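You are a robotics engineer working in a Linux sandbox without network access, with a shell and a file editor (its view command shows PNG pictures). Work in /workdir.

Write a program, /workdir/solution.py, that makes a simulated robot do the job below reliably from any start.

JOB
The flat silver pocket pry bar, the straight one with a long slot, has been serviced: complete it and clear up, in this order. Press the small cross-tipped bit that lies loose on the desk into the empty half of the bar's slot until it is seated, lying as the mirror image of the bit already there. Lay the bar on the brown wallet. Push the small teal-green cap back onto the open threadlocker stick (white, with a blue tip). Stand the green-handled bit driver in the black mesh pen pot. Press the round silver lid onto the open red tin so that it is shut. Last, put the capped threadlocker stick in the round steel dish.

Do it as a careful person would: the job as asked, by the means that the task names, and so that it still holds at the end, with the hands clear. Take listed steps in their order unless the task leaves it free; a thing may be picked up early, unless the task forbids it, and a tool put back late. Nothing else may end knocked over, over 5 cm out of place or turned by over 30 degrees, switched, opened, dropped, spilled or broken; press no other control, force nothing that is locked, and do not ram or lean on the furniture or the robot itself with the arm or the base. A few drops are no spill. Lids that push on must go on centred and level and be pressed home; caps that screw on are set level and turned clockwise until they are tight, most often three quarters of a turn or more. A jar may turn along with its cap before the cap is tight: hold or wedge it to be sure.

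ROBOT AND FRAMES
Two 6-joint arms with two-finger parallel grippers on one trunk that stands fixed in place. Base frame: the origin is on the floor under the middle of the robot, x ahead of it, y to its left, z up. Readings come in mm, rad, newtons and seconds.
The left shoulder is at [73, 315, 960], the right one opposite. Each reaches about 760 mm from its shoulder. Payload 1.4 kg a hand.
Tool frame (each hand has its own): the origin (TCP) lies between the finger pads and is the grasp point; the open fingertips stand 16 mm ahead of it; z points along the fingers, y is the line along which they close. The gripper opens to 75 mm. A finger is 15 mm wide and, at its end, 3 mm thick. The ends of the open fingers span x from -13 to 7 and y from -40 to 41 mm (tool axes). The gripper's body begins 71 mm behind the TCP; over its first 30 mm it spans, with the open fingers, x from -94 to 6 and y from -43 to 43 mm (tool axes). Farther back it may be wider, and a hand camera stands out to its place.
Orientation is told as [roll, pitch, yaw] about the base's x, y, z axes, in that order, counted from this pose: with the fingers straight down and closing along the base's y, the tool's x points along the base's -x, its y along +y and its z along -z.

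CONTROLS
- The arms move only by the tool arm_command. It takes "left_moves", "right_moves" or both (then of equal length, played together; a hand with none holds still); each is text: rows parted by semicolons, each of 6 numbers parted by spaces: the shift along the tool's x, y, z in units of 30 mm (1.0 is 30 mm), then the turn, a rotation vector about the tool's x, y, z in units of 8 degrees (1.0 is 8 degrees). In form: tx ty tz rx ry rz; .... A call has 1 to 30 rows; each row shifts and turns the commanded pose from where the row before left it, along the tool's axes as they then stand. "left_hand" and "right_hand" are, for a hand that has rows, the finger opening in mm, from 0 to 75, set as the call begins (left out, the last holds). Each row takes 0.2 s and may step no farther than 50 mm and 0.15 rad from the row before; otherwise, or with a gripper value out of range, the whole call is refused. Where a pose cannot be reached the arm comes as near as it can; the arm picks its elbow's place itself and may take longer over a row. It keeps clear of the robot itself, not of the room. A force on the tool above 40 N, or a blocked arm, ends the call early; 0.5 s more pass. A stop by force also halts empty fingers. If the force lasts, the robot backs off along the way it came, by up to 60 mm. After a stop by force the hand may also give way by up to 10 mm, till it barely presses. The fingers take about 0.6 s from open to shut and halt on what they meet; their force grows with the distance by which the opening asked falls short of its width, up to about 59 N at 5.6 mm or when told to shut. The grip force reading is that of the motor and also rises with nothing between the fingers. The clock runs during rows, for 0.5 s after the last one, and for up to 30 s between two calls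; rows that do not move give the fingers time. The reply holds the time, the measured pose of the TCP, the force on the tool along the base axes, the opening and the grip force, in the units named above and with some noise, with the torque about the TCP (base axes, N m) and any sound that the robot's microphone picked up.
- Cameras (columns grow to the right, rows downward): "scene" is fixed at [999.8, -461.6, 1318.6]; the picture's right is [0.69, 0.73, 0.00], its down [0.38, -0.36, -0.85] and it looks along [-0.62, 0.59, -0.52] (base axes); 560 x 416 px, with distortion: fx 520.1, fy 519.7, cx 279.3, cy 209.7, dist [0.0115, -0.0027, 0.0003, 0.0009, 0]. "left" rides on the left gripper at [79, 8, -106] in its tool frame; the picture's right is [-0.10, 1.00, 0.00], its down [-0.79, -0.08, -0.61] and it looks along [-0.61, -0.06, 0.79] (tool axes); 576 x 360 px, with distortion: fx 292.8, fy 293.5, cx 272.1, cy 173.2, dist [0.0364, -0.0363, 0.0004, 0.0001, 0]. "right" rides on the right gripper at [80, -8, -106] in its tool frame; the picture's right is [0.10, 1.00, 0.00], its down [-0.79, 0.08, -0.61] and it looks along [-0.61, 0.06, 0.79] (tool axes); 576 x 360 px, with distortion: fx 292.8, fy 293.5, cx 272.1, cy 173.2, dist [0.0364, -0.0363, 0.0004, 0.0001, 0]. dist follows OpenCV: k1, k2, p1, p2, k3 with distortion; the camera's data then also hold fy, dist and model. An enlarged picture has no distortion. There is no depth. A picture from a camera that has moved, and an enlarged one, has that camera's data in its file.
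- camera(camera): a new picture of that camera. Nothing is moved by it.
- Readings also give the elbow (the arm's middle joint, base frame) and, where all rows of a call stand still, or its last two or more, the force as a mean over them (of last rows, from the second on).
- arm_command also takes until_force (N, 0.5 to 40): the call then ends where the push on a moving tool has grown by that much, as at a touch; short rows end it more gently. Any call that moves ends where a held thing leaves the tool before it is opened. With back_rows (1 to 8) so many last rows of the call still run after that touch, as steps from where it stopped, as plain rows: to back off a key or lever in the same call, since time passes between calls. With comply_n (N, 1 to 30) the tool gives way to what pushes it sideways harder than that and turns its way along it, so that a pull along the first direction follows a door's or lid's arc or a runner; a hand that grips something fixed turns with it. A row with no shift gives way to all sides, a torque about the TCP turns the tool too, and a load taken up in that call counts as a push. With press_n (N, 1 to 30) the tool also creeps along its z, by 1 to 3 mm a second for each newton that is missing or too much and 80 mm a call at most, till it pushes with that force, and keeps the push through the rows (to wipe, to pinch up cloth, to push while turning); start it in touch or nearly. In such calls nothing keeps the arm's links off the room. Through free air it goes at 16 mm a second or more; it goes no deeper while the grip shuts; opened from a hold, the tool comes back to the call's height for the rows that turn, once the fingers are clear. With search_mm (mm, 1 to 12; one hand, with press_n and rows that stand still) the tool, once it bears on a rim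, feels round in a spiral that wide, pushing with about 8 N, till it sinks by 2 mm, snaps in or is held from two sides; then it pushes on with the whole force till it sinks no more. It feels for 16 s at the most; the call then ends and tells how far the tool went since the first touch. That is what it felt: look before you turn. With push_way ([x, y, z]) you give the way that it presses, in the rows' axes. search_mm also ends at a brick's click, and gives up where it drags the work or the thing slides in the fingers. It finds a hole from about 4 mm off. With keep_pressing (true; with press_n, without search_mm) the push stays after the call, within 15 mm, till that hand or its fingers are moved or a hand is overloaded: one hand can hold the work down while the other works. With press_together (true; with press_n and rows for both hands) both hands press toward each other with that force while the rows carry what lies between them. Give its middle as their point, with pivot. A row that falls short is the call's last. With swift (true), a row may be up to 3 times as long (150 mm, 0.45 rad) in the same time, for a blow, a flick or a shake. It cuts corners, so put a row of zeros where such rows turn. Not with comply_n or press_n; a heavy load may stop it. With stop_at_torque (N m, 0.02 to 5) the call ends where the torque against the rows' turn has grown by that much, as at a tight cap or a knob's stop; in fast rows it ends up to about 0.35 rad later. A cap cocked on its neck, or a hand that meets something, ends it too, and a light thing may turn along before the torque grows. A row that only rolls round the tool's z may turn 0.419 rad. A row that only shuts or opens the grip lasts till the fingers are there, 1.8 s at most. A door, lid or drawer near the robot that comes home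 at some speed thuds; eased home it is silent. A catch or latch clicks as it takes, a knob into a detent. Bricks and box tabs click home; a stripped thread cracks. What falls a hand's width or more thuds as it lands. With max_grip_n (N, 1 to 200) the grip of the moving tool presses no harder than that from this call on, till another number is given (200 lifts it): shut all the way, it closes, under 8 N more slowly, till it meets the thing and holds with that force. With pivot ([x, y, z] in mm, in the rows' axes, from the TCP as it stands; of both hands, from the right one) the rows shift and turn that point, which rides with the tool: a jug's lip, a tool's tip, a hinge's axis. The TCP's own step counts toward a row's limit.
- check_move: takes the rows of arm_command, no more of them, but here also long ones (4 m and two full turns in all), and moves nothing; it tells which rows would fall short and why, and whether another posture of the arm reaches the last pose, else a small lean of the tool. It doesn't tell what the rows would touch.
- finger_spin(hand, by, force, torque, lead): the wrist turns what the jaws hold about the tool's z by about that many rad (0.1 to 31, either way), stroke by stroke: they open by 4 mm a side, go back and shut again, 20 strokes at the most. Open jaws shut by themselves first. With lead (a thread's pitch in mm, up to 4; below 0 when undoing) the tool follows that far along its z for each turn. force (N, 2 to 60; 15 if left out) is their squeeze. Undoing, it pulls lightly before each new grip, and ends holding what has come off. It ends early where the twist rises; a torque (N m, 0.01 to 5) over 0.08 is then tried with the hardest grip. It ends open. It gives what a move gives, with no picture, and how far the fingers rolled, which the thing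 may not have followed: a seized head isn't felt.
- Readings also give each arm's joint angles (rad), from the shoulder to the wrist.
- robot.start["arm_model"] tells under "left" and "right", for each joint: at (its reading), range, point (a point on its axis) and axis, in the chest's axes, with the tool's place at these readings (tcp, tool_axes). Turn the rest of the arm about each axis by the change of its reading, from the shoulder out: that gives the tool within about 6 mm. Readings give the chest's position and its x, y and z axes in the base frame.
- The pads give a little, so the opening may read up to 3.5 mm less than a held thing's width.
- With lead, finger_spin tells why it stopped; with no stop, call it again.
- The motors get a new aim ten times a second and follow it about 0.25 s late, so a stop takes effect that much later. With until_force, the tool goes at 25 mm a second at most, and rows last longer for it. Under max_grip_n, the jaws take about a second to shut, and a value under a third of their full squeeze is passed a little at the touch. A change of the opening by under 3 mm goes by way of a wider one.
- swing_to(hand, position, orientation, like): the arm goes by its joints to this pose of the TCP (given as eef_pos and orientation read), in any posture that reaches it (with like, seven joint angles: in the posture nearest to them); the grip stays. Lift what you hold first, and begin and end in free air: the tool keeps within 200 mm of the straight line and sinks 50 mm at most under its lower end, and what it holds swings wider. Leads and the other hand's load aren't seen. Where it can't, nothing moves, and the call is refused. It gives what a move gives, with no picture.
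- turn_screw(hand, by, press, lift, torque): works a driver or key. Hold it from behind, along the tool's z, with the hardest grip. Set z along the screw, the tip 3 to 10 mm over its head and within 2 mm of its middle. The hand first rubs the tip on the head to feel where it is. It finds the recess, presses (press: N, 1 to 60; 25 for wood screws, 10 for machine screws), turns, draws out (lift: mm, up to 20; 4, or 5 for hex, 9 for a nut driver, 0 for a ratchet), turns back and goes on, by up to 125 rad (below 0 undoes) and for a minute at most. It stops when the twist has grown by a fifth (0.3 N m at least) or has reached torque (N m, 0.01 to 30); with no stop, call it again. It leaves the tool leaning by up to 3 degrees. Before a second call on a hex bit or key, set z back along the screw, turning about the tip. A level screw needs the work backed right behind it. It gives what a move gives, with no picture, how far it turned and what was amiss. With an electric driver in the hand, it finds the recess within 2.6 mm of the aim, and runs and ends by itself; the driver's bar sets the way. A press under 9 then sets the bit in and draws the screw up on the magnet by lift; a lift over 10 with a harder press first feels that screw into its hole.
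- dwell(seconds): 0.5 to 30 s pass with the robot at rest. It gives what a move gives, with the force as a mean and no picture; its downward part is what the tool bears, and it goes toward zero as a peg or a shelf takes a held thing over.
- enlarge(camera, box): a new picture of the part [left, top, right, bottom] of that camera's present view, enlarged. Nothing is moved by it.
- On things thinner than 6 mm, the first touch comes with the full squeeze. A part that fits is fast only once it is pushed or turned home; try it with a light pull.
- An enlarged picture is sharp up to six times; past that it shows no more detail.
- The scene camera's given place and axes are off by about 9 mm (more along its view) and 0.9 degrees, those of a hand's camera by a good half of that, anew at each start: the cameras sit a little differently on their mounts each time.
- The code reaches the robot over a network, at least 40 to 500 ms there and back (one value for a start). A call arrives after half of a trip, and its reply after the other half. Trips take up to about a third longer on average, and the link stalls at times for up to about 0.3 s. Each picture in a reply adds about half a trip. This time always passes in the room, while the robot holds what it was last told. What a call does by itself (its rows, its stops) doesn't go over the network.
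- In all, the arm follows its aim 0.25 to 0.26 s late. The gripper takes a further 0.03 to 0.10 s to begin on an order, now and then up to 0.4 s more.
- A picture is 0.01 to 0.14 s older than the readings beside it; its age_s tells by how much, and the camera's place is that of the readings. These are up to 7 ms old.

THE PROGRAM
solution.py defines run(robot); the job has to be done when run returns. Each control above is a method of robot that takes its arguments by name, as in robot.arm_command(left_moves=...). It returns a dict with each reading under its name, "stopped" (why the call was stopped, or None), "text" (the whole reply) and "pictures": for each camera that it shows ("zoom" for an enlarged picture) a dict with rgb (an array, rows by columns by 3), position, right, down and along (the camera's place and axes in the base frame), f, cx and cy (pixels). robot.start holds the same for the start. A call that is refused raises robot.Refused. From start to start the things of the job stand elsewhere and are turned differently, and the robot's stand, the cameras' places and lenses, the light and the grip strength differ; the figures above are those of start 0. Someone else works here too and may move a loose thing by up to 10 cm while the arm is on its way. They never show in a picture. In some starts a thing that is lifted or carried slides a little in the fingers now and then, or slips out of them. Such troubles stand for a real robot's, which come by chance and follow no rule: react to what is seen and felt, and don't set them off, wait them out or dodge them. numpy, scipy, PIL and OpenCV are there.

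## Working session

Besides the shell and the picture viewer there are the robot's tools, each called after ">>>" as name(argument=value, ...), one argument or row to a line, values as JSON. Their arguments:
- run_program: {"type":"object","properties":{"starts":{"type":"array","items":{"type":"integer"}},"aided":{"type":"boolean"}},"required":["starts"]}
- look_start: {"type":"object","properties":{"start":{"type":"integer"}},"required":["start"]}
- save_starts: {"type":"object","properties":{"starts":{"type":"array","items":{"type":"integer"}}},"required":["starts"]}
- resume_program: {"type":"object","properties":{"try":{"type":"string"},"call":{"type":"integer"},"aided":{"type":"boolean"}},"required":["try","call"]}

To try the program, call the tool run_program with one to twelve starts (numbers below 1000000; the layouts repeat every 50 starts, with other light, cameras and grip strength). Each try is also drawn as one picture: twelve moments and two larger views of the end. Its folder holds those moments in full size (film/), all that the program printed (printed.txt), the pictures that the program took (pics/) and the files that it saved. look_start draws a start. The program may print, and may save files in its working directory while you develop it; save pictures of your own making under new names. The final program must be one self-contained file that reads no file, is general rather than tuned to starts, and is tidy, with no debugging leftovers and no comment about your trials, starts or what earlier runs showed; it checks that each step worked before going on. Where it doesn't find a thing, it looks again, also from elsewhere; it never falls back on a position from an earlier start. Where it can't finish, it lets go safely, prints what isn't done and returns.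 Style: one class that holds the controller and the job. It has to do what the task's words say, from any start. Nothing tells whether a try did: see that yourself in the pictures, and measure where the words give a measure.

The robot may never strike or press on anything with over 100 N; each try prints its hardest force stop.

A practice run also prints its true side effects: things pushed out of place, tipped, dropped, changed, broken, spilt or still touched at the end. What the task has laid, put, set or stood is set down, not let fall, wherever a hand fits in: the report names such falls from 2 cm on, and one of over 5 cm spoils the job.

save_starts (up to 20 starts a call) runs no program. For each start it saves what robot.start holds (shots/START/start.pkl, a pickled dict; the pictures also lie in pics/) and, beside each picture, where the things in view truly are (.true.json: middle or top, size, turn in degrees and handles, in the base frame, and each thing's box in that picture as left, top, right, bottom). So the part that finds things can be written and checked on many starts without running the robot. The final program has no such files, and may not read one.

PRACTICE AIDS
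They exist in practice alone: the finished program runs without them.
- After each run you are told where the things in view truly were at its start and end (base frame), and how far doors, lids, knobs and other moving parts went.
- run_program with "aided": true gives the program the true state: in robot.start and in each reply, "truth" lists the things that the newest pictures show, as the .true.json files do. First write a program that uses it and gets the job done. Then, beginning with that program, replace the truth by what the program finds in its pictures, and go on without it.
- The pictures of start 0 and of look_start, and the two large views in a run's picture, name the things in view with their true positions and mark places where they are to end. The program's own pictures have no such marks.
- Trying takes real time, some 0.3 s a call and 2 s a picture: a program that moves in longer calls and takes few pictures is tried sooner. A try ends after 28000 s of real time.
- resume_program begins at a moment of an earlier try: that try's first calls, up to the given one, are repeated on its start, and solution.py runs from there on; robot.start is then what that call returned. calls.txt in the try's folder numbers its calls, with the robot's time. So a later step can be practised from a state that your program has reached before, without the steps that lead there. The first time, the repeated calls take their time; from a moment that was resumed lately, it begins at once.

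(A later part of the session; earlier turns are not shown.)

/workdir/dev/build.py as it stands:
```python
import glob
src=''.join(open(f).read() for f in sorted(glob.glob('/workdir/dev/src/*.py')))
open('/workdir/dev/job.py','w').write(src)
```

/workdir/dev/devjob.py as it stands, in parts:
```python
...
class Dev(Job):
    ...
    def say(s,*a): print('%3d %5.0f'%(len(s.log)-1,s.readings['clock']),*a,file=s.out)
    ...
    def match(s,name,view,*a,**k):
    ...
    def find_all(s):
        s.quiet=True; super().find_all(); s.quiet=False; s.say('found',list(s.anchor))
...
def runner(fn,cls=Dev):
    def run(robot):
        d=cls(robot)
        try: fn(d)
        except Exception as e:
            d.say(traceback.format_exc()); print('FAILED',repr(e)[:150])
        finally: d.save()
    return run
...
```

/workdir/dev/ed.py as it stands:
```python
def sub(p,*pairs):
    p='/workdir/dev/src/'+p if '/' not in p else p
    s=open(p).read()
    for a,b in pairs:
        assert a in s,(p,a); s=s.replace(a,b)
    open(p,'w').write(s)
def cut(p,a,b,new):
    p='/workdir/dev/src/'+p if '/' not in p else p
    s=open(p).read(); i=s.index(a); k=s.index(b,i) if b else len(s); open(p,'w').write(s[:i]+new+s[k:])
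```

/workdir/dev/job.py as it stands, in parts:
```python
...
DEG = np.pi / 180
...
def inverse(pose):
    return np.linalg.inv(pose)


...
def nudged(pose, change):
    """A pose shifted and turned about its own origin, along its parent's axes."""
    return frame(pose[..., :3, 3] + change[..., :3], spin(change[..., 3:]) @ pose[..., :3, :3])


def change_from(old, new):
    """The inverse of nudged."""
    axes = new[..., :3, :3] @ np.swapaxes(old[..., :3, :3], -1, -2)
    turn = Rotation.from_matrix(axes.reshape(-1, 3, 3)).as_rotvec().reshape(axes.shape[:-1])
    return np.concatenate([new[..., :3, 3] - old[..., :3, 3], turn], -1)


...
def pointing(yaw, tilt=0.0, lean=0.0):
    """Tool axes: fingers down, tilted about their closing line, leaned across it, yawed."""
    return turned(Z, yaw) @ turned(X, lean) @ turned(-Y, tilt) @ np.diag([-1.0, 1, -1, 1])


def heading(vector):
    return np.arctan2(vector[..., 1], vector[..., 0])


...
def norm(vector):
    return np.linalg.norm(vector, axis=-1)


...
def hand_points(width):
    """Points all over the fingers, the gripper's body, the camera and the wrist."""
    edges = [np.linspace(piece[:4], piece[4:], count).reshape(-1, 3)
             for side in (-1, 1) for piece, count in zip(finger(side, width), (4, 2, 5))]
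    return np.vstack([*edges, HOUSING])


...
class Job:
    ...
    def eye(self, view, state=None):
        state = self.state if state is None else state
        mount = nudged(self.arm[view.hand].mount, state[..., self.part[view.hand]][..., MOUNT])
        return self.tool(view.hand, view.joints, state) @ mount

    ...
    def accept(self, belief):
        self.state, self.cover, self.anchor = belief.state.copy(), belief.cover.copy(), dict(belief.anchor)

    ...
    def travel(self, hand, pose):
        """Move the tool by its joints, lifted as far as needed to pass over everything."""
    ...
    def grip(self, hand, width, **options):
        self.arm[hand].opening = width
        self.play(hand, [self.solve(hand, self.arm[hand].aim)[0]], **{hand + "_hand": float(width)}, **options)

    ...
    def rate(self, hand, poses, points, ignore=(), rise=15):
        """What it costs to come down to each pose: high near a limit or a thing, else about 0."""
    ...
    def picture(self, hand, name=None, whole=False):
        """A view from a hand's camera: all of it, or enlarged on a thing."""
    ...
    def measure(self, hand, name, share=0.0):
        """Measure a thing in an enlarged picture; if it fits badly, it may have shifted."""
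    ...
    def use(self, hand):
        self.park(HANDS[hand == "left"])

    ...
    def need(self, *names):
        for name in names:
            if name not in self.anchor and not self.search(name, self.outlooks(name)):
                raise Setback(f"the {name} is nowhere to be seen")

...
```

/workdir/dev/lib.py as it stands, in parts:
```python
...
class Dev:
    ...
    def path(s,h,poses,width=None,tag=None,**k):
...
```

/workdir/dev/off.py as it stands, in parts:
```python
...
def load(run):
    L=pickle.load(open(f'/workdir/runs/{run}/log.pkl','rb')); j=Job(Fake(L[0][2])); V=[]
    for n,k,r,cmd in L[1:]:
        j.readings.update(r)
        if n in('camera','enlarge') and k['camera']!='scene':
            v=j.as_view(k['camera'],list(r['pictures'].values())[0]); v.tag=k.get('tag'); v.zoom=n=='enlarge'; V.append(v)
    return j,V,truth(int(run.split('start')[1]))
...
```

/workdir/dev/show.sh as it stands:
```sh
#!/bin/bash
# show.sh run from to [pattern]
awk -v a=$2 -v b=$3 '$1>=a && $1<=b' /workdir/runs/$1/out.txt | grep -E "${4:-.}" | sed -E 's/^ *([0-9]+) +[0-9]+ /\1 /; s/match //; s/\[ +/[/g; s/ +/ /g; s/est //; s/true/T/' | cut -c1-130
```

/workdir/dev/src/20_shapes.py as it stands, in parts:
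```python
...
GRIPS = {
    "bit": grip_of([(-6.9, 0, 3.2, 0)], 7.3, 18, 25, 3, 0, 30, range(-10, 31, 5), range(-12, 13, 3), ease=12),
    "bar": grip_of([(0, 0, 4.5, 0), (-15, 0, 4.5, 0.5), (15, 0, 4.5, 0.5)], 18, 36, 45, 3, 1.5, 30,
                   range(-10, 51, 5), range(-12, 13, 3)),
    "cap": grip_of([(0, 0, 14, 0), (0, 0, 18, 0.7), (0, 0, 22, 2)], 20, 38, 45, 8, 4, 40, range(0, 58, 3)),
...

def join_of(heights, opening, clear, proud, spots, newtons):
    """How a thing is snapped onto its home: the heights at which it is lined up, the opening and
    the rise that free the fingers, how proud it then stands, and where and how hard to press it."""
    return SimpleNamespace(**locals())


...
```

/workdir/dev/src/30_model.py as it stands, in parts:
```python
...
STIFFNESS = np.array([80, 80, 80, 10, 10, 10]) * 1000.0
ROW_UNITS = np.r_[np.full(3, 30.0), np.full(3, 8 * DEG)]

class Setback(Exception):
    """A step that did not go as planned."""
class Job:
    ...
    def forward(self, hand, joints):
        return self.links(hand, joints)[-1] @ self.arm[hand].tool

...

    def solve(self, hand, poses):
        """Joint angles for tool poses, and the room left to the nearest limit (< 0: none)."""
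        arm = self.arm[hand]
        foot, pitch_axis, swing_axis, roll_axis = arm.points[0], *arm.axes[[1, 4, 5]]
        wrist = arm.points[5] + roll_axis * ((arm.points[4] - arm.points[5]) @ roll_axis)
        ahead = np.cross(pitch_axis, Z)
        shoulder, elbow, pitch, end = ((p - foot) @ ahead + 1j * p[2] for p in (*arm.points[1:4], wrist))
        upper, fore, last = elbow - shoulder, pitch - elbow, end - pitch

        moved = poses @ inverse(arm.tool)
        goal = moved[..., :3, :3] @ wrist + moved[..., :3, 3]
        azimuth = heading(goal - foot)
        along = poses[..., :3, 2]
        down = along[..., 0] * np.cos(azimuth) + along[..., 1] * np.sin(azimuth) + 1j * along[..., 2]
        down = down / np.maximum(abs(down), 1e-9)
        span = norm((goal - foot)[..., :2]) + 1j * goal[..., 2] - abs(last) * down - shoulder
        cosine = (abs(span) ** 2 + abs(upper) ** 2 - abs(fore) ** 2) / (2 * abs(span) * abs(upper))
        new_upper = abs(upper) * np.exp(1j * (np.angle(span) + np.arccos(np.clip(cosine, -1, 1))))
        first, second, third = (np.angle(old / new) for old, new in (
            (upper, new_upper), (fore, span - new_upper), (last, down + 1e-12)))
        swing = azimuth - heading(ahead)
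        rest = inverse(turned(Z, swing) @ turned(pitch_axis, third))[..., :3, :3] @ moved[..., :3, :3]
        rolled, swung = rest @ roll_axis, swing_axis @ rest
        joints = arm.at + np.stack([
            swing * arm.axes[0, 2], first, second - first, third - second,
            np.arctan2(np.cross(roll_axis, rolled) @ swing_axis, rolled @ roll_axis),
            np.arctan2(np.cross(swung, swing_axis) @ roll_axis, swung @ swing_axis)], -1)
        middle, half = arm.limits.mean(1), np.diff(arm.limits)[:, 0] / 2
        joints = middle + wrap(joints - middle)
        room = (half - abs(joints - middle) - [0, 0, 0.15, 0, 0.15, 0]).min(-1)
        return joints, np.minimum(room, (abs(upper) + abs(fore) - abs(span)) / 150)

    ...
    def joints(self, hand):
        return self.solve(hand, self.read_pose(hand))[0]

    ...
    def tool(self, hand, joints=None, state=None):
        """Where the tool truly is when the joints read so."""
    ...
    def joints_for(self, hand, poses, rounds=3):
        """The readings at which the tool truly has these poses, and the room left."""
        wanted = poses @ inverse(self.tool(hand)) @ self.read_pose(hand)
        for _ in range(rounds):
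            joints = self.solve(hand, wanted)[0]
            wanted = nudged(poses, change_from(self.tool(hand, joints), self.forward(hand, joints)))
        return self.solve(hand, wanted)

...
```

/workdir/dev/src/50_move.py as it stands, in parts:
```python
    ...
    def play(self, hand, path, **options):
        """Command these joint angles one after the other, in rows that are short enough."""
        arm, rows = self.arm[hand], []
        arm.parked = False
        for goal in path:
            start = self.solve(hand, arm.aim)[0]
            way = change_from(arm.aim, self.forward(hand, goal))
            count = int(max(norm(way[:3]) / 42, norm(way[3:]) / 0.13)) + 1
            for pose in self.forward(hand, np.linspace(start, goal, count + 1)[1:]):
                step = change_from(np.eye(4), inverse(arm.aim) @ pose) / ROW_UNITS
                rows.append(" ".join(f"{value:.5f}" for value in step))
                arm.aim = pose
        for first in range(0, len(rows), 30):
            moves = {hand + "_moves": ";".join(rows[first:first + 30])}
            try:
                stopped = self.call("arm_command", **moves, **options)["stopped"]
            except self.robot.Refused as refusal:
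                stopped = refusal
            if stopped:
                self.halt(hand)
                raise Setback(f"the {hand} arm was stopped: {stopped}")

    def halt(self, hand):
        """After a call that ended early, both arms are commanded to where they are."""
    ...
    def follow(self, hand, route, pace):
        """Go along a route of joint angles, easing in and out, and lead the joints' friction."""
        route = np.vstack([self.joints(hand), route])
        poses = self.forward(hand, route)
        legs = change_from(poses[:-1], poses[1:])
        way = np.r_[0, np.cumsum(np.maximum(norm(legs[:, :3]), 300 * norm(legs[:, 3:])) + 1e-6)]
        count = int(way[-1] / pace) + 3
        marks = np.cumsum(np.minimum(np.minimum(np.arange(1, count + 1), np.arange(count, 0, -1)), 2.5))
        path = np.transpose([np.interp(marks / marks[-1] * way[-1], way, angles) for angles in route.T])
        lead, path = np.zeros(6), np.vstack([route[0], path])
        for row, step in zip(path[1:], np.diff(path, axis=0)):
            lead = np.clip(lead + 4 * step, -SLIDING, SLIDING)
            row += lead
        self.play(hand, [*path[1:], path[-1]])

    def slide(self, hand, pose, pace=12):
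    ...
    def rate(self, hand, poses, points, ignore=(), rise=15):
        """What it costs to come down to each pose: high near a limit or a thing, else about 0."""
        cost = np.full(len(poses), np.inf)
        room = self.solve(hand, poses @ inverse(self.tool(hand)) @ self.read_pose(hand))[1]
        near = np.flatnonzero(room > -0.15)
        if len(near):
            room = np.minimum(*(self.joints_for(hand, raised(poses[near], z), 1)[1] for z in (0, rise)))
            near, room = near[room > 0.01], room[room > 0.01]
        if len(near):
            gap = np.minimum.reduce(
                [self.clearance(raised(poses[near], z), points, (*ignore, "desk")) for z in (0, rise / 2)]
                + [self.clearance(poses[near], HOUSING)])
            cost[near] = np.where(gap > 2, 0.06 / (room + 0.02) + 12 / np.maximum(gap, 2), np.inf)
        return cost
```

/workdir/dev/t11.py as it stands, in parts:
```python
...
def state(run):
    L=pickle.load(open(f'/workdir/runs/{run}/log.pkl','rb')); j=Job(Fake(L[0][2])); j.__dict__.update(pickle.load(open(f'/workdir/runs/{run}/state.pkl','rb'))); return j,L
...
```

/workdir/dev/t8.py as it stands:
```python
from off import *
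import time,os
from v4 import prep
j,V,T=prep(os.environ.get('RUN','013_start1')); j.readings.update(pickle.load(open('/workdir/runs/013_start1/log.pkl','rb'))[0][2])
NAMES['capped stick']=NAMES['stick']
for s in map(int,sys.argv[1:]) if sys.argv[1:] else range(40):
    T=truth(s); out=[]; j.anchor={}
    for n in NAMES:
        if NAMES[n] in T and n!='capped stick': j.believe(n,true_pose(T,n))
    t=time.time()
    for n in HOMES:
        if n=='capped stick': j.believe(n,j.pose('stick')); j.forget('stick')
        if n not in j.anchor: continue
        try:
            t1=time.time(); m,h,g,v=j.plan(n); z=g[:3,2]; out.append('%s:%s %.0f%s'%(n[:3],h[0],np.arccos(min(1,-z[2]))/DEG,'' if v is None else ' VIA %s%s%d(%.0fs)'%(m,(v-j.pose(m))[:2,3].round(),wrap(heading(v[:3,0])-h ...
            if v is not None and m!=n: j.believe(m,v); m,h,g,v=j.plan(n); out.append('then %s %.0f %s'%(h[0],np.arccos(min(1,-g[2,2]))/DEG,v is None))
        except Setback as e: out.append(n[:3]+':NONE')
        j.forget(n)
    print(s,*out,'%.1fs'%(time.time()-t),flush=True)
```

```bash
cd /workdir/dev; python - <<'E'
from ed import *
sub('30_model.py',
 ('''    def solve(self, hand, poses):
        """Joint angles for tool poses, and the room left to the nearest limit (< 0: none)."""''',
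  '''    def solve(self, hand, poses, slack=0.0):
        """Joint angles for tool poses, and the room left to the nearest limit (< 0: none).

        The arm stays short of its full stretch by the slack.
        """'''),
 ('''        cosine = (abs(span) ** 2''','''        spare = abs(upper) + abs(fore) - abs(span)
        span = span * (1 + np.minimum(spare - slack, 0) / abs(span))
        cosine = (abs(span) ** 2'''),
 ('''        return joints, np.minimum(room, (abs(upper) + abs(fore) - abs(span)) / 150)''',
  '''        return joints, np.minimum(room, spare / 150)'''),
 ('''            joints = self.solve(hand, wanted)[0]
            wanted = nudged(poses, change_from(self.tool(hand, joints), self.forward(hand, joints)))
        return self.solve(hand, wanted)''',
  '''            joints = self.solve(hand, wanted, SLACK)[0]
            wanted = nudged(poses, change_from(self.tool(hand, joints), self.forward(hand, joints)))
        return self.solve(hand, wanted, SLACK)'''),
 ('''ROW_UNITS =''','''SLACK, STRETCHED = 4.0, 42 * DEG
ROW_UNITS ='''))
sub('50_move.py',
 ('''        for goal in path:
            start =''','''        for goal in np.clip(path, *(arm.limits + [0.01, -0.01]).T):
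            start ='''),
 ('''        way = np.r_[0, np.cumsum(np.maximum(norm(legs[:, :3]), 300 * norm(legs[:, 3:])) + 1e-6)]
''','''        lengths = [norm(legs[:, :3]), 300 * norm(legs[:, 3:]), 350 * abs(np.diff(route[:, 2]))]
        way = np.r_[0, np.cumsum(np.max(lengths, 0) + 1e-6)]
'''),
 ('''        self.play(hand, [*path[1:], path[-1]])
''','''        swaying = path[-1, 2] < STRETCHED and way[-1] > 60
        self.play(hand, [*path[1:], *[path[-1]] * (9 if swaying else 1)])
        if abs(self.joints(hand) - path[-1]).max() > 6 * DEG:
            self.halt(hand)
            raise Setback(f"the {hand} arm did not get where it was sent")
'''),
 ('''            near, room = near[room > 0.01], room[room > 0.01]''','''            near, room = near[room > 0.02], room[room > 0.02]'''),
 ('0.06 / (room + 0.02) + 12','(0.11 / room) ** 2 + 12'))
sub('20_shapes.py',('range(-10, 31, 5), range(-12, 13, 3), ease=12','range(-10, 31, 5), range(-6, 7, 3), ease=12'),
 ('range(-10, 51, 5), range(-12, 13, 3))','range(-10, 51, 5), range(-9, 10, 3))'),
 ('''}



def join_of''','''}


def join_of'''))
E
python build.py; python - <<'E'
import pickle,numpy as np
s=pickle.load(open('/workdir/shots/0/start.pkl','rb'))
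print(np.degrees(s['arm_model']['left']['range']).round())
E
(timeout 500 python t8.py $(seq 0 19) > /tmp/a.txt &  timeout 500 python t8.py $(seq 20 39) > /tmp/b.txt; wait); cat /tmp/a.txt /tmp/b.txt
```

```text
[[-148.  173.]
 [ -88.  118.]
 [   0.    0.]
 [   2.  175.]
 [ -88.   88.]
 [   2.  178.]
 [-118.  118.]]
0 bit:l 15 bar:l 15 dri:r 0 VIA driver[10. 28.]-45(3s) lid:l 15 cap:l 50 5.3s
1 bit:l 0 bar:l 20 cap:r 21 dri:r 18 lid:l 15 cap:r 70 23.5s
2 bit:l 17 VIA bar[-70.  -5.]45(11s) then l 15 True bar:l 15 cap:l 21 dri:r 10 lid:l 20 cap:r 35 15.5s
3 bit:l 0 bar:l 3 cap:r 30 dri:l 10 VIA driver[ 34. 115.]0(7s) lid:l 5 cap:l 50 9.5s
4 bit:l 10 bar:l 20 cap:r 45 dri:r 10 VIA driver[ 28. -10.]-90(4s) cap:l 50 5.8s
5 bit:l 0 bar:l 5 cap:r 15 dri:r 10 lid:r 20 cap:l 40 4.8s
6 bit:l 6 bar:l 10 dri:r 10 lid:l 0 cap:r 25 15.5s
7 bit:l 26 VIA bar[-70.  -6.]45(15s) then l 15 True bar:l 20 cap:r 0 dri:r 10 lid:l 0 cap:r 40 19.6s
8 bit:l 5 bar:l 20 cap:r 24 dri:r 10 lid:l 0 cap:l 55 3.3s
9 bit:l 0 bar:l 30 cap:r 24 dri:r 20 VIA driver[ 7. 29.]44(3s) lid:l 15 cap:r 60 6.1s
10 bit:l 0 bar:l 5 cap:r 24 dri:r 10 lid:l 5 cap:l 45 4.3s
11 bit:l 0 bar:l 25 cap:r 27 dri:r 10 lid:l 0 cap:l 55 4.5s
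12 bit:l 5 bar:l 35 cap:r 39 dri:r 10 VIA driver[14. 27.]45(2s) lid:l 5 cap:l 55 5.1s
13 bit:l 15 bar:l 20 cap:l 48 dri:r 30 VIA driver[ 18. -24.]45(4s) lid:l 10 cap:l 60 6.2s
14 bit:l 0 bar:l 3 cap:l 42 dri:l 40 VIA driver[ 9. 29.]-90(5s) lid:l 15 cap:l 45 7.9s
15 bit:l 0 bar:l 15 cap:r 27 dri:r 0 lid:r 15 cap:l 50 3.1s
16 bit:l 5 bar:l 35 cap:r 33 dri:r 15 cap:l 55 3.1s
17 bit:l 0 bar:l 30 cap:r 27 dri:r 10 VIA driver[30. -5.]90(6s) lid:l 10 cap:l 55 8.6s
18 bit:l 0 bar:l 5 cap:r 15 dri:r 15 lid:l 10 cap:l 35 10.9s
19 bit:l 0 bar:l 25 cap:r 24 dri:r 0 lid:r 10 cap:l 60 13.3s
20 bit:l 15 bar:l 30 cap:r 27 dri:r 0 lid:l 15 cap:l 55 5.0s
21 bit:l 0 bar:l 5 cap:r 27 dri:r 0 lid:l 15 cap:l 50 3.8s
22 bit:l 6 bar:l 30 cap:r 30 dri:r 0 lid:l 0 cap:r 35 4.9s
23 bit:l 10 bar:l 5 cap:r 30 dri:l 30 cap:l 45 8.7s
24 bit:l 5 bar:l 20 cap:r 39 dri:r 10 VIA driver[-3. 30.]-45(3s) lid:l 5 cap:l 55 5.8s
25 bit:l 5 bar:l 15 cap:l 45 dri:r 15 cap:l 55 7.4s
26 bit:l 5 bar:l 20 cap:r 24 dri:r 10 lid:l 15 cap:r 55 3.8s
27 bit:l 10 bar:l 20 cap:r 36 dri:r 20 lid:l 15 cap:r 65 22.4s
28 bit:l 0 bar:l 15 cap:r 30 dri:r 0 lid:l 10 cap:l 40 8.2s
29 bit:l 0 bar:l 5 cap:r 24 dri:r 30 VIA driver[ 6. 29.]45(4s) lid:r 15 cap:r 55 7.3s
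30 bit:l 5 bar:l 20 cap:r 30 dri:r 10 VIA driver[11. 28.]45(3s) lid:l 15 cap:l 60 8.3s
31 bit:l 0 bar:l 15 cap:r 21 dri:r 0 VIA driver[ 5. 30.]-45(3s) lid:l 10 cap:r 50 5.6s
32 bit:l 5 bar:l 25 cap:r 27 dri:r 10 lid:l 25 cap:r 55 4.0s
33 bit:l 5 bar:l 5 cap:r 18 dri:r 0 lid:l 0 cap:l 35 9.7s
34 bit:l 25 bar:l 30 cap:r 54 dri:r 10 lid:l 20 cap:l 55 16.2s
35 bit:l 0 bar:l 25 cap:r 24 dri:r 10 lid:r 20 cap:r 55 4.1s
36 bit:l 5 bar:l 30 cap:r 42 dri:r 10 cap:l 50 3.3s
37 bit:l 15 bar:l 20 cap:r 48 dri:r 20 lid:l 10 cap:l 50 2.6s
38 bit:l 15 bar:l 35 cap:r 39 dri:r 10 VIA driver[13. 27.]45(3s) lid:l 15 cap:r 55 5.6s
39 bit:l 5 bar:l 15 cap:r 36 dri:r 10 lid:l 15 cap:l 55 3.6s
```

```bash
cd /workdir; dev/show.sh 018_start0 173 260 | head -70
```

```text
173 STEP shut_tin
173 PLAN lid left tilt 15 [-2. 1. 19.] 0.4s 
177 l f706 lid sc0.97 q0.90 sh1.00 su2 [268.3 177.2 763.5] 1 0 T [276 177 764] -45 0
178 settle 1 from [-2.3 1.4 -32.3] to [0.2 -0.6 1.1] [-0.3 -0.4 -0.1]
179 l f800 lid sc0.93 q0.82 sh1.00 su2 [268.2 177.3 763.5] 1 0 T [276 177 764] -45 0
180 settle 1 from [-0.5 -0.1 -10.7] to [0.5 -0.3 0.3] [-0.3 -0.5 0. ]
181 l f811 lid sc0.91 q0.85 sh1.00 su0 [268.1 177.3 763.5] 0 0 T [276 177 764] -45 0
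182 TAKE lid width 68.8 [2.3 -0.6 18.3]
184 l f728 lid sc0.87 q0.80 sh0.94 su0 [269.1 179.4 778.4] 0 1 T [276 178 778] -45 0
186 l f764 lid sc0.86 q0.90 sh0.94 su1 [380. 212.4 848. ] 60 1 T [387 213 849] 15 1
187 l f633 tin sc0.72 q0.50 sh0.53 su2 [378.7 212.2 788.2] 0 0 T [384 211 789] -51 0
187 l f633 tin sc0.73 q0.54 sh0.54 su2 [378.8 212.5 788.2] 1 0 T [384 211 789] -51 0
188 settle 1 from [-1.5 0.1 -18.3] to [-0.9 0.5 0.3] [0.1 -0.3 -0.2]
189 l f803 lid sc0.84 q0.91 sh0.94 su0 [380. 211.8 830.5] 60 0 T [387 214 831] 15 1
190 l f576 tin sc0.66 q0.42 sh0.51 su5 [378.5 211.6 788.2] 1 0 T [384 211 789] -51 0
190 l f576 tin sc0.67 q0.41 sh0.52 su2 [377.7 209.9 788.2] -0 0 T [384 211 789] -51 0
192 settle 2 from [-1.1 -1. 0. ] to [-0.2 0.1 -0.4] [1. -0.8 1. ]
193 l f800 lid sc0.83 q0.91 sh0.94 su0 [378.9 210.9 830.9] 60 1 T [386 211 831] 14 1
194 l f576 tin sc0.67 q0.50 sh0.51 su1 [378.4 211.6 788.2] 1 0 T [384 211 789] -51 0
194 l f576 tin sc0.68 q0.51 sh0.52 su1 [377.9 211.4 788.2] -2 0 T [384 211 789] -51 0
196 settle 2 from [-0.6 0.1 -7.9] to [0.8 0.1 0.5] [0.1 -0.6 0.7]
197 l f811 lid sc0.83 q0.89 sh0.94 su3 [377.9 211.8 822.8] 60 0 T [385 213 822] 15 0
198 l f543 tin sc0.77 q0.31 sh0.38 su6 [378.8 211.9 788.2] 1 0 T [384 211 789] -51 0
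198 l f543 tin sc0.77 q0.53 sh0.44 su4 [379.4 211.7 788.2] -0 0 T [384 211 789] -51 0
200 settle 2 from [2. 0.3 0.9] to [0.3 -0. -0.6] [0.1 -0.4 -0.1]
201 l f787 lid sc0.82 q0.88 sh0.94 su0 [379.4 212.2 823.9] 60 0 T [386 213 824] 15 0
202 l f549 tin sc0.75 q0.42 sh0.47 su16 [379.9 212.4 788.2] 0 0 T [384 211 789] -51 0
202 l f549 tin sc0.77 q0.35 sh0.36 su1 [381.9 214.8 788.2] -0 0 T [384 211 789] -51 0
203 settle 1 from [1. 1. -0.] to [0.3 0.5 -0.2] [-0.2 -0.1 -1. ]
204 l f830 lid sc0.84 q0.91 sh0.94 su2 [380.1 211.8 823.6] 61 0 T [387 213 824] 16 0
205 l f549 tin sc0.75 q0.37 sh0.45 su15 [380.6 212.5 788.2] 1 0 T [384 211 789] -51 0
205 l f549 tin sc0.78 q0.44 sh0.38 su2 [382.6 212. 788.2] 0 0 T [384 211 789] -51 0
206 settle 1 from [1.7 0.6 0.3] to [-0.2 -0.1 -0.3] [-0.3 0.4 0.9]
207 [1. -0.1 3.3] F [0.9, -0.8, 1.0]
208 [0.4 0.2 1.2] F [-3.1, 0.4, 1.9]
209 [0.6 0.3 1.3] F [1.8, -2.0, 4.0]
209 descend True
209 RELEASE lid [0.7 0.3 55.8]
216 settle 2 from [0.1 -1. -6.5] to [-0.4 -0.1 -0.3] [0. -0.3 1. ]
217 [0.8 -0.2 0.7] F [0.6, -0.3, 1.4]
218 [0.7 0.3 -0.9] F [0.5, -0.3, 1.9]
219 [0.9 0.4 -1.3] F [-3.8, 1.4, 3.9]
219 descend True
220 [0.7 0.3 -1.6] F [-0.9, 0.9, 3.6]
221 [0.2 -0.5 -2.4] F [-0.9, 0.6, 7.7]
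222 [-0.1 -0.5 -2.9] F [0.1, 0.9, 11.1]
223 [-0.5 -0.3 -3.6] F [-1.2, 0.6, 14.7]
224 [-0.9 -0.5 -4.2] F [-2.5, 0.8, 18.0]
225 [-2.8 -0.5 -5.9] F [-0.2, 1.4, 23.0]
226 [-4.2 -0.3 -8.3] F [1.8, 0.5, 27.2]
227 [0.4 -1.1 -2.1] F [-3.7, 2.4, 5.2]
227 press None
230 l f620 tin sc0.75 q0.41 sh0.29 su4 [380.1 212.8 788.2] 1 0 T [384 212 789] -51 0
230 l f620 tin sc0.78 q0.40 sh0.30 su1 [379.3 213.4 788.2] -2 0 T [384 212 789] -51 0
231 l f637 lid sc0.81 q0.90 sh0.86 su3 [381.2 212.1 817.6] 60 9 T [389 213 818] 14 9
234 settle 1 from [-0.5 0.4 -6.9] to [-0.2 0.3 -0. ] [0.2 -0.3 0. ]
235 [1.7 0.5 1.6] F [-0.9, 0.1, 1.2]
236 [0.9 0.1 -1. ] F [-2.9, 0.0, 3.2]
237 [1.2 0.2 -1.1] F [1.3, -1.0, 3.5]
237 descend True
244 settle 7 from [-3.2 0.5 -1. ] to [-0.5 -0.1 -1.5] [0.1 -1.5 -1.2]
245 [-0.2 -0.3 0.6] F [1.2, -0.4, 3.3]
246 [-0.8 -0.5 -0.4] F [-1.8, 0.4, 8.0]
247 [-0.9 -0. -0.9] F [-1.8, 0.3, 11.5]
248 [-1.4 -0.8 -1.5] F [-0.7, 0.8, 15.0]
249 [-1.5 -0.5 -2.2] F [-1.3, 0.0, 19.8]
250 [-2.2 -0.9 -3.1] F [-1.6, 0.0, 24.1]
251 [-5.1 0.2 -5.9] F [1.1, -1.6, 26.2]
252 [-6.1 0.8 -8.3] F [-0.3, 0.7, 30.5]
253 [-0.5 -0.9 0.3] F [1.6, -0.5, 5.6]
```

```bash
cd /workdir; python - <<'E'
import pickle,cv2,numpy as np
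L=pickle.load(open('runs/018_start0/log.pkl','rb'))
ims=[]
for k in (187,198,205,230):
    im=L[k][2]['pictures']['zoom']['rgb']; print(im.shape); ims.append((255*(im[:,:,::-1]/255)**.7).astype(np.uint8))
cv2.imwrite('view/m.png',np.vstack([np.hstack(ims[:2]),np.hstack(ims[2:])]))
E
```

```text
(358, 576, 3)
(358, 576, 3)
(358, 576, 3)
(358, 576, 3)
```

View /workdir/view/m.png

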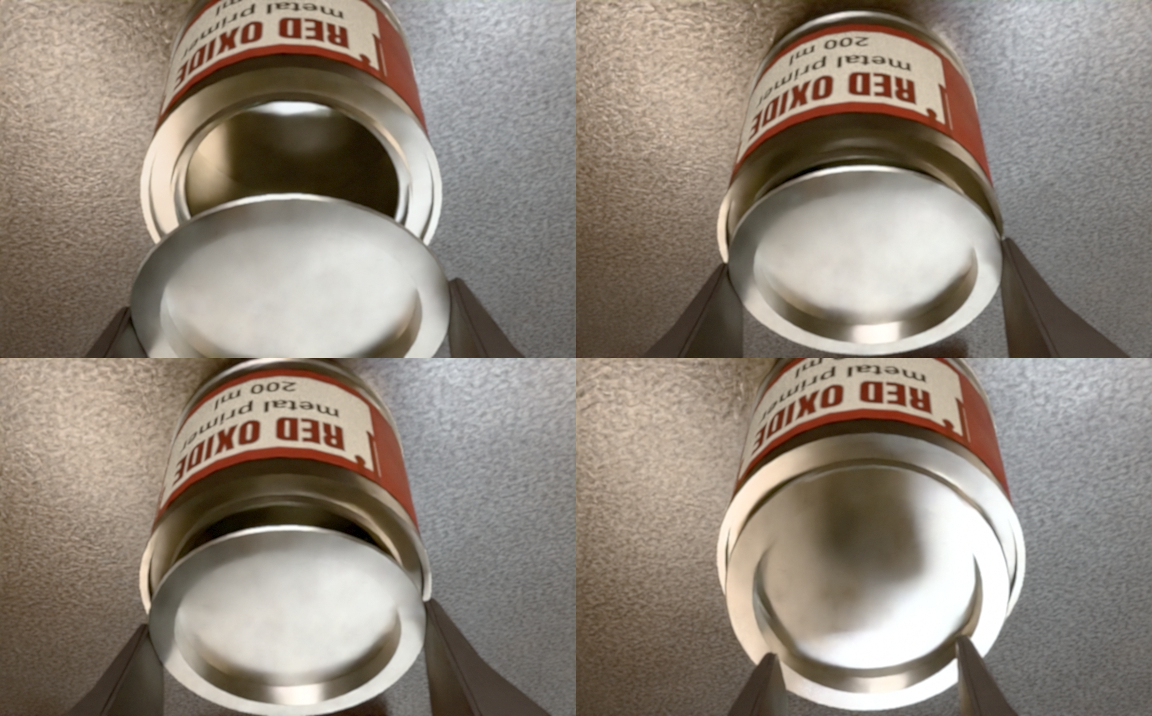

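```bash
cd /workdir; cat > solution.py <<'E'
import sys; sys.path.insert(0,'/workdir/dev')
from devjob import *
def fn(d):
    d.find_all(); d.need('tin'); out=[]
    hand='left'; d.use(hand); d.grip(hand,75)
    for tilt,yaw,h in ((15,0,45),(0,30,25),(25,-30,20),(10,-60,15),(40,20,15),(-15,0,25),(-25,10,15)):
        P=d.pose('tin'); az=heading(P[:3,3]-d.arm[hand].points[0])
        pose=pointing(az+yaw*DEG,tilt*DEG); pose[:3,3]=P[:3,3]+(58+h+16)*Z
        if tilt<0: pose[:3,3]+=20*pose[:3,0]*[1,1,0]
        if np.isinf(d.rate(hand,pose[None],hand_points(75))[0]): d.say('skip',tilt); continue
        d.travel(hand,pose); d.measure(hand,'tin'); v=d.picture(hand,'tin'); f=d.match('tin',v); d.accept(f)
        out.append(({k:getattr(v,k) for k in('hand','joints','width','f','centre','size','rgb')},inverse(d.eye(v))@d.pose('tin'),d.state.copy(),d.pose('tin')))
    pickle.dump(out,open('tin.pkl','wb'))
run=runner(fn)
E
```

```text
(no output)
```

>>> run_program(
  starts=[8,12],
  aided=true,
)

```text
start 8: the program ran to its end; ended at 84 s after 52 calls; force stops 0; side effects: none; picture: runs/019_start8/film.png
truly, at the start (base frame, mm): pocket pry bar middle [494.0, 282.0, 764.0], turned -47.0 degrees; wallet middle [535.0, 121.0, 769.0], turned 139.0 degrees; threadlocker stick middle [429.0, 7.0, 794.0], turned 7.0 degrees; magnetic bit handle middle [516.0, -202.0, 771.0], turned 71.0 degrees; pen pot middle [786.0, -260.0, 809.0], turned 79.0 degrees; lever-lid tin middle [325.0, -13.0, 789.0], turned 88.0 degrees; steel parts dish middle [721.0, 40.0, 781.0], turned -108.0 degrees; socket-end screw middle [453.0, 327.0, 767.0], turned -47.0 degrees; notch screw middle [470.0, 309.0, 767.0], turned -47.0 degrees; pry bar cover plate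 middle [486.0, 291.0, 768.0], turned -47.0 degrees; flat bit middle [487.0, 290.0, 766.0], turned -47.0 degrees; tip-end screw middle [527.0, 246.0, 767.0], turned -47.0 degrees; cross bit middle [423.0, 154.0, 763.0], turned -45.0 degrees; tin lid middle [346.0, 106.0, 764.0], turned -45.0 degrees; threadlocker cap middle [585.0, -122.0, 772.0], turned -45.0 degrees; bunch of keys middle [700.0, 544.0, 763.0], turned -15.0 degrees
truly, at the end (base frame, mm): pocket pry bar middle [494.0, 282.0, 764.0], turned -47.0 degrees; wallet middle [535.0, 121.0, 769.0], turned 139.0 degrees; threadlocker stick middle [429.0, 7.0, 794.0], turned 7.0 degrees; magnetic bit handle middle [516.0, -202.0, 771.0], turned 71.0 degrees; pen pot middle [786.0, -260.0, 809.0], turned 79.0 degrees; lever-lid tin middle [266.0, 65.0, 789.0], turned 83.0 degrees; steel parts dish middle [721.0, 40.0, 781.0], turned -108.0 degrees; tin lid middle [346.0, 106.0, 764.0], turned -45.0 degrees; cross bit middle [423.0, 154.0, 763.0], turned -45.0 degrees; threadlocker cap middle [585.0, -122.0, 772.0], turned -45.0 degrees; flat bit middle [487.0, 290.0, 766.0], turned -47.0 degrees; pry bar cover plate middle [486.0, 291.0, 768.0], turned -47.0 degrees
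truly, parts that move: calliper slide slides from 0 (shut) to 100 (open) mm: -0 at the start, -0 to -0 on the way, -0 at the end

start 12: the program ran to its end; ended at 74 s after 45 calls; force stops 0; side effects: none; picture: runs/019_start12/film.png
truly, at the start (base frame, mm): pocket pry bar middle [514.0, 373.0, 764.0], turned -47.0 degrees; wallet middle [670.0, 312.0, 769.0], turned -39.0 degrees; threadlocker stick middle [520.0, -7.0, 794.0], turned 162.0 degrees; magnetic bit handle middle [458.0, -91.0, 771.0], turned 59.0 degrees; pen pot middle [738.0, -210.0, 809.0], turned -145.0 degrees; lever-lid tin middle [484.0, 93.0, 789.0], turned -35.0 degrees; steel parts dish middle [670.0, 57.0, 781.0], turned -48.0 degrees; vernier calliper middle [109.0, 606.0, 763.0], turned -45.0 degrees; calliper slide middle [84.0, 648.0, 764.0], slid to -0.0 (shut 0.0, open 100.0); pry bar cover plate middle [506.0, 381.0, 768.0], turned -47.0 degrees; polishing cloth middle [388.0, 857.0, 761.0]; threadlocker cap middle [606.0, -30.0, 772.0], turned -45.0 degrees; cross bit middle [443.0, 245.0, 763.0], turned -45.0 degrees; kitchen scale middle [93.0, 878.0, 769.0], turned -43.0 degrees; bunch of keys middle [665.0, 580.0, 763.0], turned -15.0 degrees; tin lid middle [311.0, 141.0, 764.0], turned -45.0 degrees
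truly, at the end (base frame, mm): pocket pry bar middle [514.0, 373.0, 764.0], turned -47.0 degrees; wallet middle [670.0, 312.0, 769.0], turned -39.0 degrees; threadlocker stick middle [520.0, -7.0, 794.0], turned 162.0 degrees; magnetic bit handle middle [458.0, -91.0, 771.0], turned 59.0 degrees; pen pot middle [738.0, -210.0, 809.0], turned -145.0 degrees; lever-lid tin middle [484.0, 93.0, 789.0], turned -35.0 degrees; steel parts dish middle [670.0, 57.0, 781.0], turned -48.0 degrees; cross bit middle [443.0, 245.0, 763.0], turned -45.0 degrees; threadlocker cap middle [606.0, -30.0, 772.0], turned -45.0 degrees; tin lid middle [311.0, 141.0, 764.0], turned -45.0 degrees; flat bit middle [507.0, 381.0, 766.0], turned -47.0 degrees; pry bar cover plate middle [506.0, 381.0, 768.0], turned -47.0 degrees; size eight star bit middle [851.0, 170.0, 783.0], turned 45.0 degrees; size ten star bit middle [868.0, 153.0, 783.0], turned 45.0 degrees; two millimetre hex bit middle [870.0, 188.0, 783.0], turned 45.0 degrees; size fifteen star bit middle [885.0, 136.0, 783.0], turned 45.0 degrees
truly, parts that move: calliper slide slides from 0 (shut) to 100 (open) mm: -0 at the start, -0 to -0 on the way, -0 at the end
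```

```bash
cd /workdir; dev/show.sh 019_start8 29 60; dev/show.sh 019_start12 29 60; python - <<'E'
import pickle,cv2,numpy as np
ims=[]
for r in ('019_start8','019_start12'):
  for v,seen,st,P in pickle.load(open(f'runs/{r}/tin.pkl','rb')):
    ims.append(cv2.resize((255*(v['rgb'][:,:,::-1]/255)**.7).astype(np.uint8),(576,360))[:,88:488])
print(len(ims))
ims+= [ims[0]*0]*(-len(ims)%4)
cv2.imwrite('view/m.png',np.vstack([np.hstack(ims[k:k+4]) for k in range(0,len(ims),4)]))
E
```

```text
29 l f1374 bit sc0.51 q0.36 sh0.95 su1 [423.4 152.1 763.2] 139 0 T [423 154 763] -45 0
29 l f1374 bit sc0.46 q0.42 sh0.94 su1 [425.5 151. 763.2] -41 0 T [423 154 763] -45 0
31 l f1300 bit sc0.06 q0.14 sh0.95 su9 [174.7 28.2 763.2] 92 0 T [423 154 763] -45 0
31 l f1300 bit sc0.06 q0.20 sh0.93 su21 [177.7 19.4 763.2] -78 0 T [423 154 763] -45 0
33 bit not in view
33 bit not in view
33 found ['cap', 'stick', 'wallet', 'tin', 'lid', 'dish', 'pot', 'driver', 'bar']
36 l f706 tin sc0.82 q0.56 sh0.88 su2 [326.8 -10.3 788.2] 1 0 T [325 -13 789] 88 0
37 l f744 tin sc0.79 q0.61 sh0.88 su1 [326.8 -10.6 788.2] 2 0 T [325 -13 789] 88 0
39 l f657 tin sc0.13 q0.29 sh1.00 su7 [325.8 -9.8 788.2] 2 0 T [266 65 789] 83 0
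39 l f657 tin sc0.16 q0.29 sh0.92 su14 [319.7 -6. 788.2] 2 0 T [266 65 789] 83 0
40 l f657 tin sc0.14 q0.26 sh1.00 su4 [326.6 -12.2 788.2] 2 0 T [266 65 789] 83 0
42 l f654 tin sc0.04 q0.29 sh0.83 su17 [326.5 -11.7 788.2] 1 0 T [266 65 789] 83 0
42 l f654 tin sc0.08 q0.31 sh0.79 su17 [333.9 -1.4 788.2] 1 0 T [266 65 789] 83 0
43 l f654 tin sc0.04 q0.32 sh0.86 su5 [326.2 -12.2 788.2] 2 0 T [266 65 789] 83 0
45 l f598 tin sc0.02 q0.26 sh0.98 su24 [328. -12.5 788.2] 2 0 T [266 65 789] 83 0
45 l f598 tin sc0.09 q0.17 sh0.89 su54 [341.5 -10. 788.2] 2 0 T [266 65 789] 83 0
46 l f598 tin sc0.00 q0.26 sh1.00 su0 [326.3 -12.1 788.2] 2 0 T [266 65 789] 83 0
48 l f709 tin sc0.16 q0.26 sh0.80 su26 [327.9 -11.6 788.3] 2 0 T [266 65 789] 83 0
48 l f709 tin sc0.26 q0.33 sh0.81 su10 [335.2 -10.8 788.3] 2 0 T [266 65 789] 83 0
49 l f709 tin sc0.14 q0.23 sh0.78 su37 [326.8 -12.9 788.3] 2 0 T [266 65 789] 83 0
51 l f732 tin sc0.12 q0.31 sh0.96 su21 [327.6 -10.8 788.3] 2 0 T [266 65 789] 83 0
51 l f732 tin sc0.16 q0.27 sh0.94 su9 [337.2 -14. 788.3] 2 0 T [266 65 789] 83 0
52 l f732 tin sc0.11 q0.22 sh1.00 su16 [326.4 -11.8 788.3] 2 0 T [266 65 789] 83 0
52 skip -25
29 l f1352 bit sc0.56 q0.81 sh0.95 su0 [434.1 246.7 763.2] 135 0 T [443 245 763] -45 0
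29 l f1352 bit sc0.47 q0.42 sh0.94 su1 [434.9 244.9 763.2] -40 0 T [443 245 763] -45 0
29 found ['cap', 'stick', 'wallet', 'tin', 'lid', 'dish', 'pot', 'driver', 'bar', 'bit']
32 l f701 tin sc0.85 q0.57 sh0.85 su2 [474.9 95.9 788.2] 1 0 T [484 93 789] -35 0
33 l f742 tin sc0.86 q0.59 sh0.85 su1 [475. 95.8 788.2] 1 0 T [484 93 789] -35 0
35 l f622 tin sc0.78 q0.61 sh1.00 su4 [476. 96.4 788.2] 2 0 T [484 93 789] -35 0
36 l f657 tin sc0.78 q0.59 sh1.00 su0 [476. 96.3 788.2] 2 0 T [484 93 789] -35 0
38 l f642 tin sc0.75 q0.53 sh0.84 su1 [476. 96.2 788.2] 1 0 T [484 93 789] -35 0
38 l f642 tin sc0.78 q0.53 sh0.85 su1 [476.5 94.3 788.2] 3 0 T [484 93 789] -35 0
39 l f653 tin sc0.78 q0.59 sh0.85 su1 [476. 96.2 788.2] 1 0 T [484 93 789] -35 0
41 l f576 tin sc0.80 q0.59 sh1.00 su0 [476. 96.2 788.2] 1 0 T [484 93 789] -35 0
42 l f586 tin sc0.79 q0.67 sh1.00 su0 [476.1 96.2 788.2] 1 0 T [484 93 789] -35 0
44 l f697 tin sc0.75 q0.64 sh0.75 su1 [476. 96.1 788.2] 1 0 T [484 93 789] -35 0
45 l f721 tin sc0.77 q0.64 sh0.75 su7 [475.9 95.9 788.2] 1 0 T [484 93 789] -35 0
45 skip -15
45 skip -25
11
```

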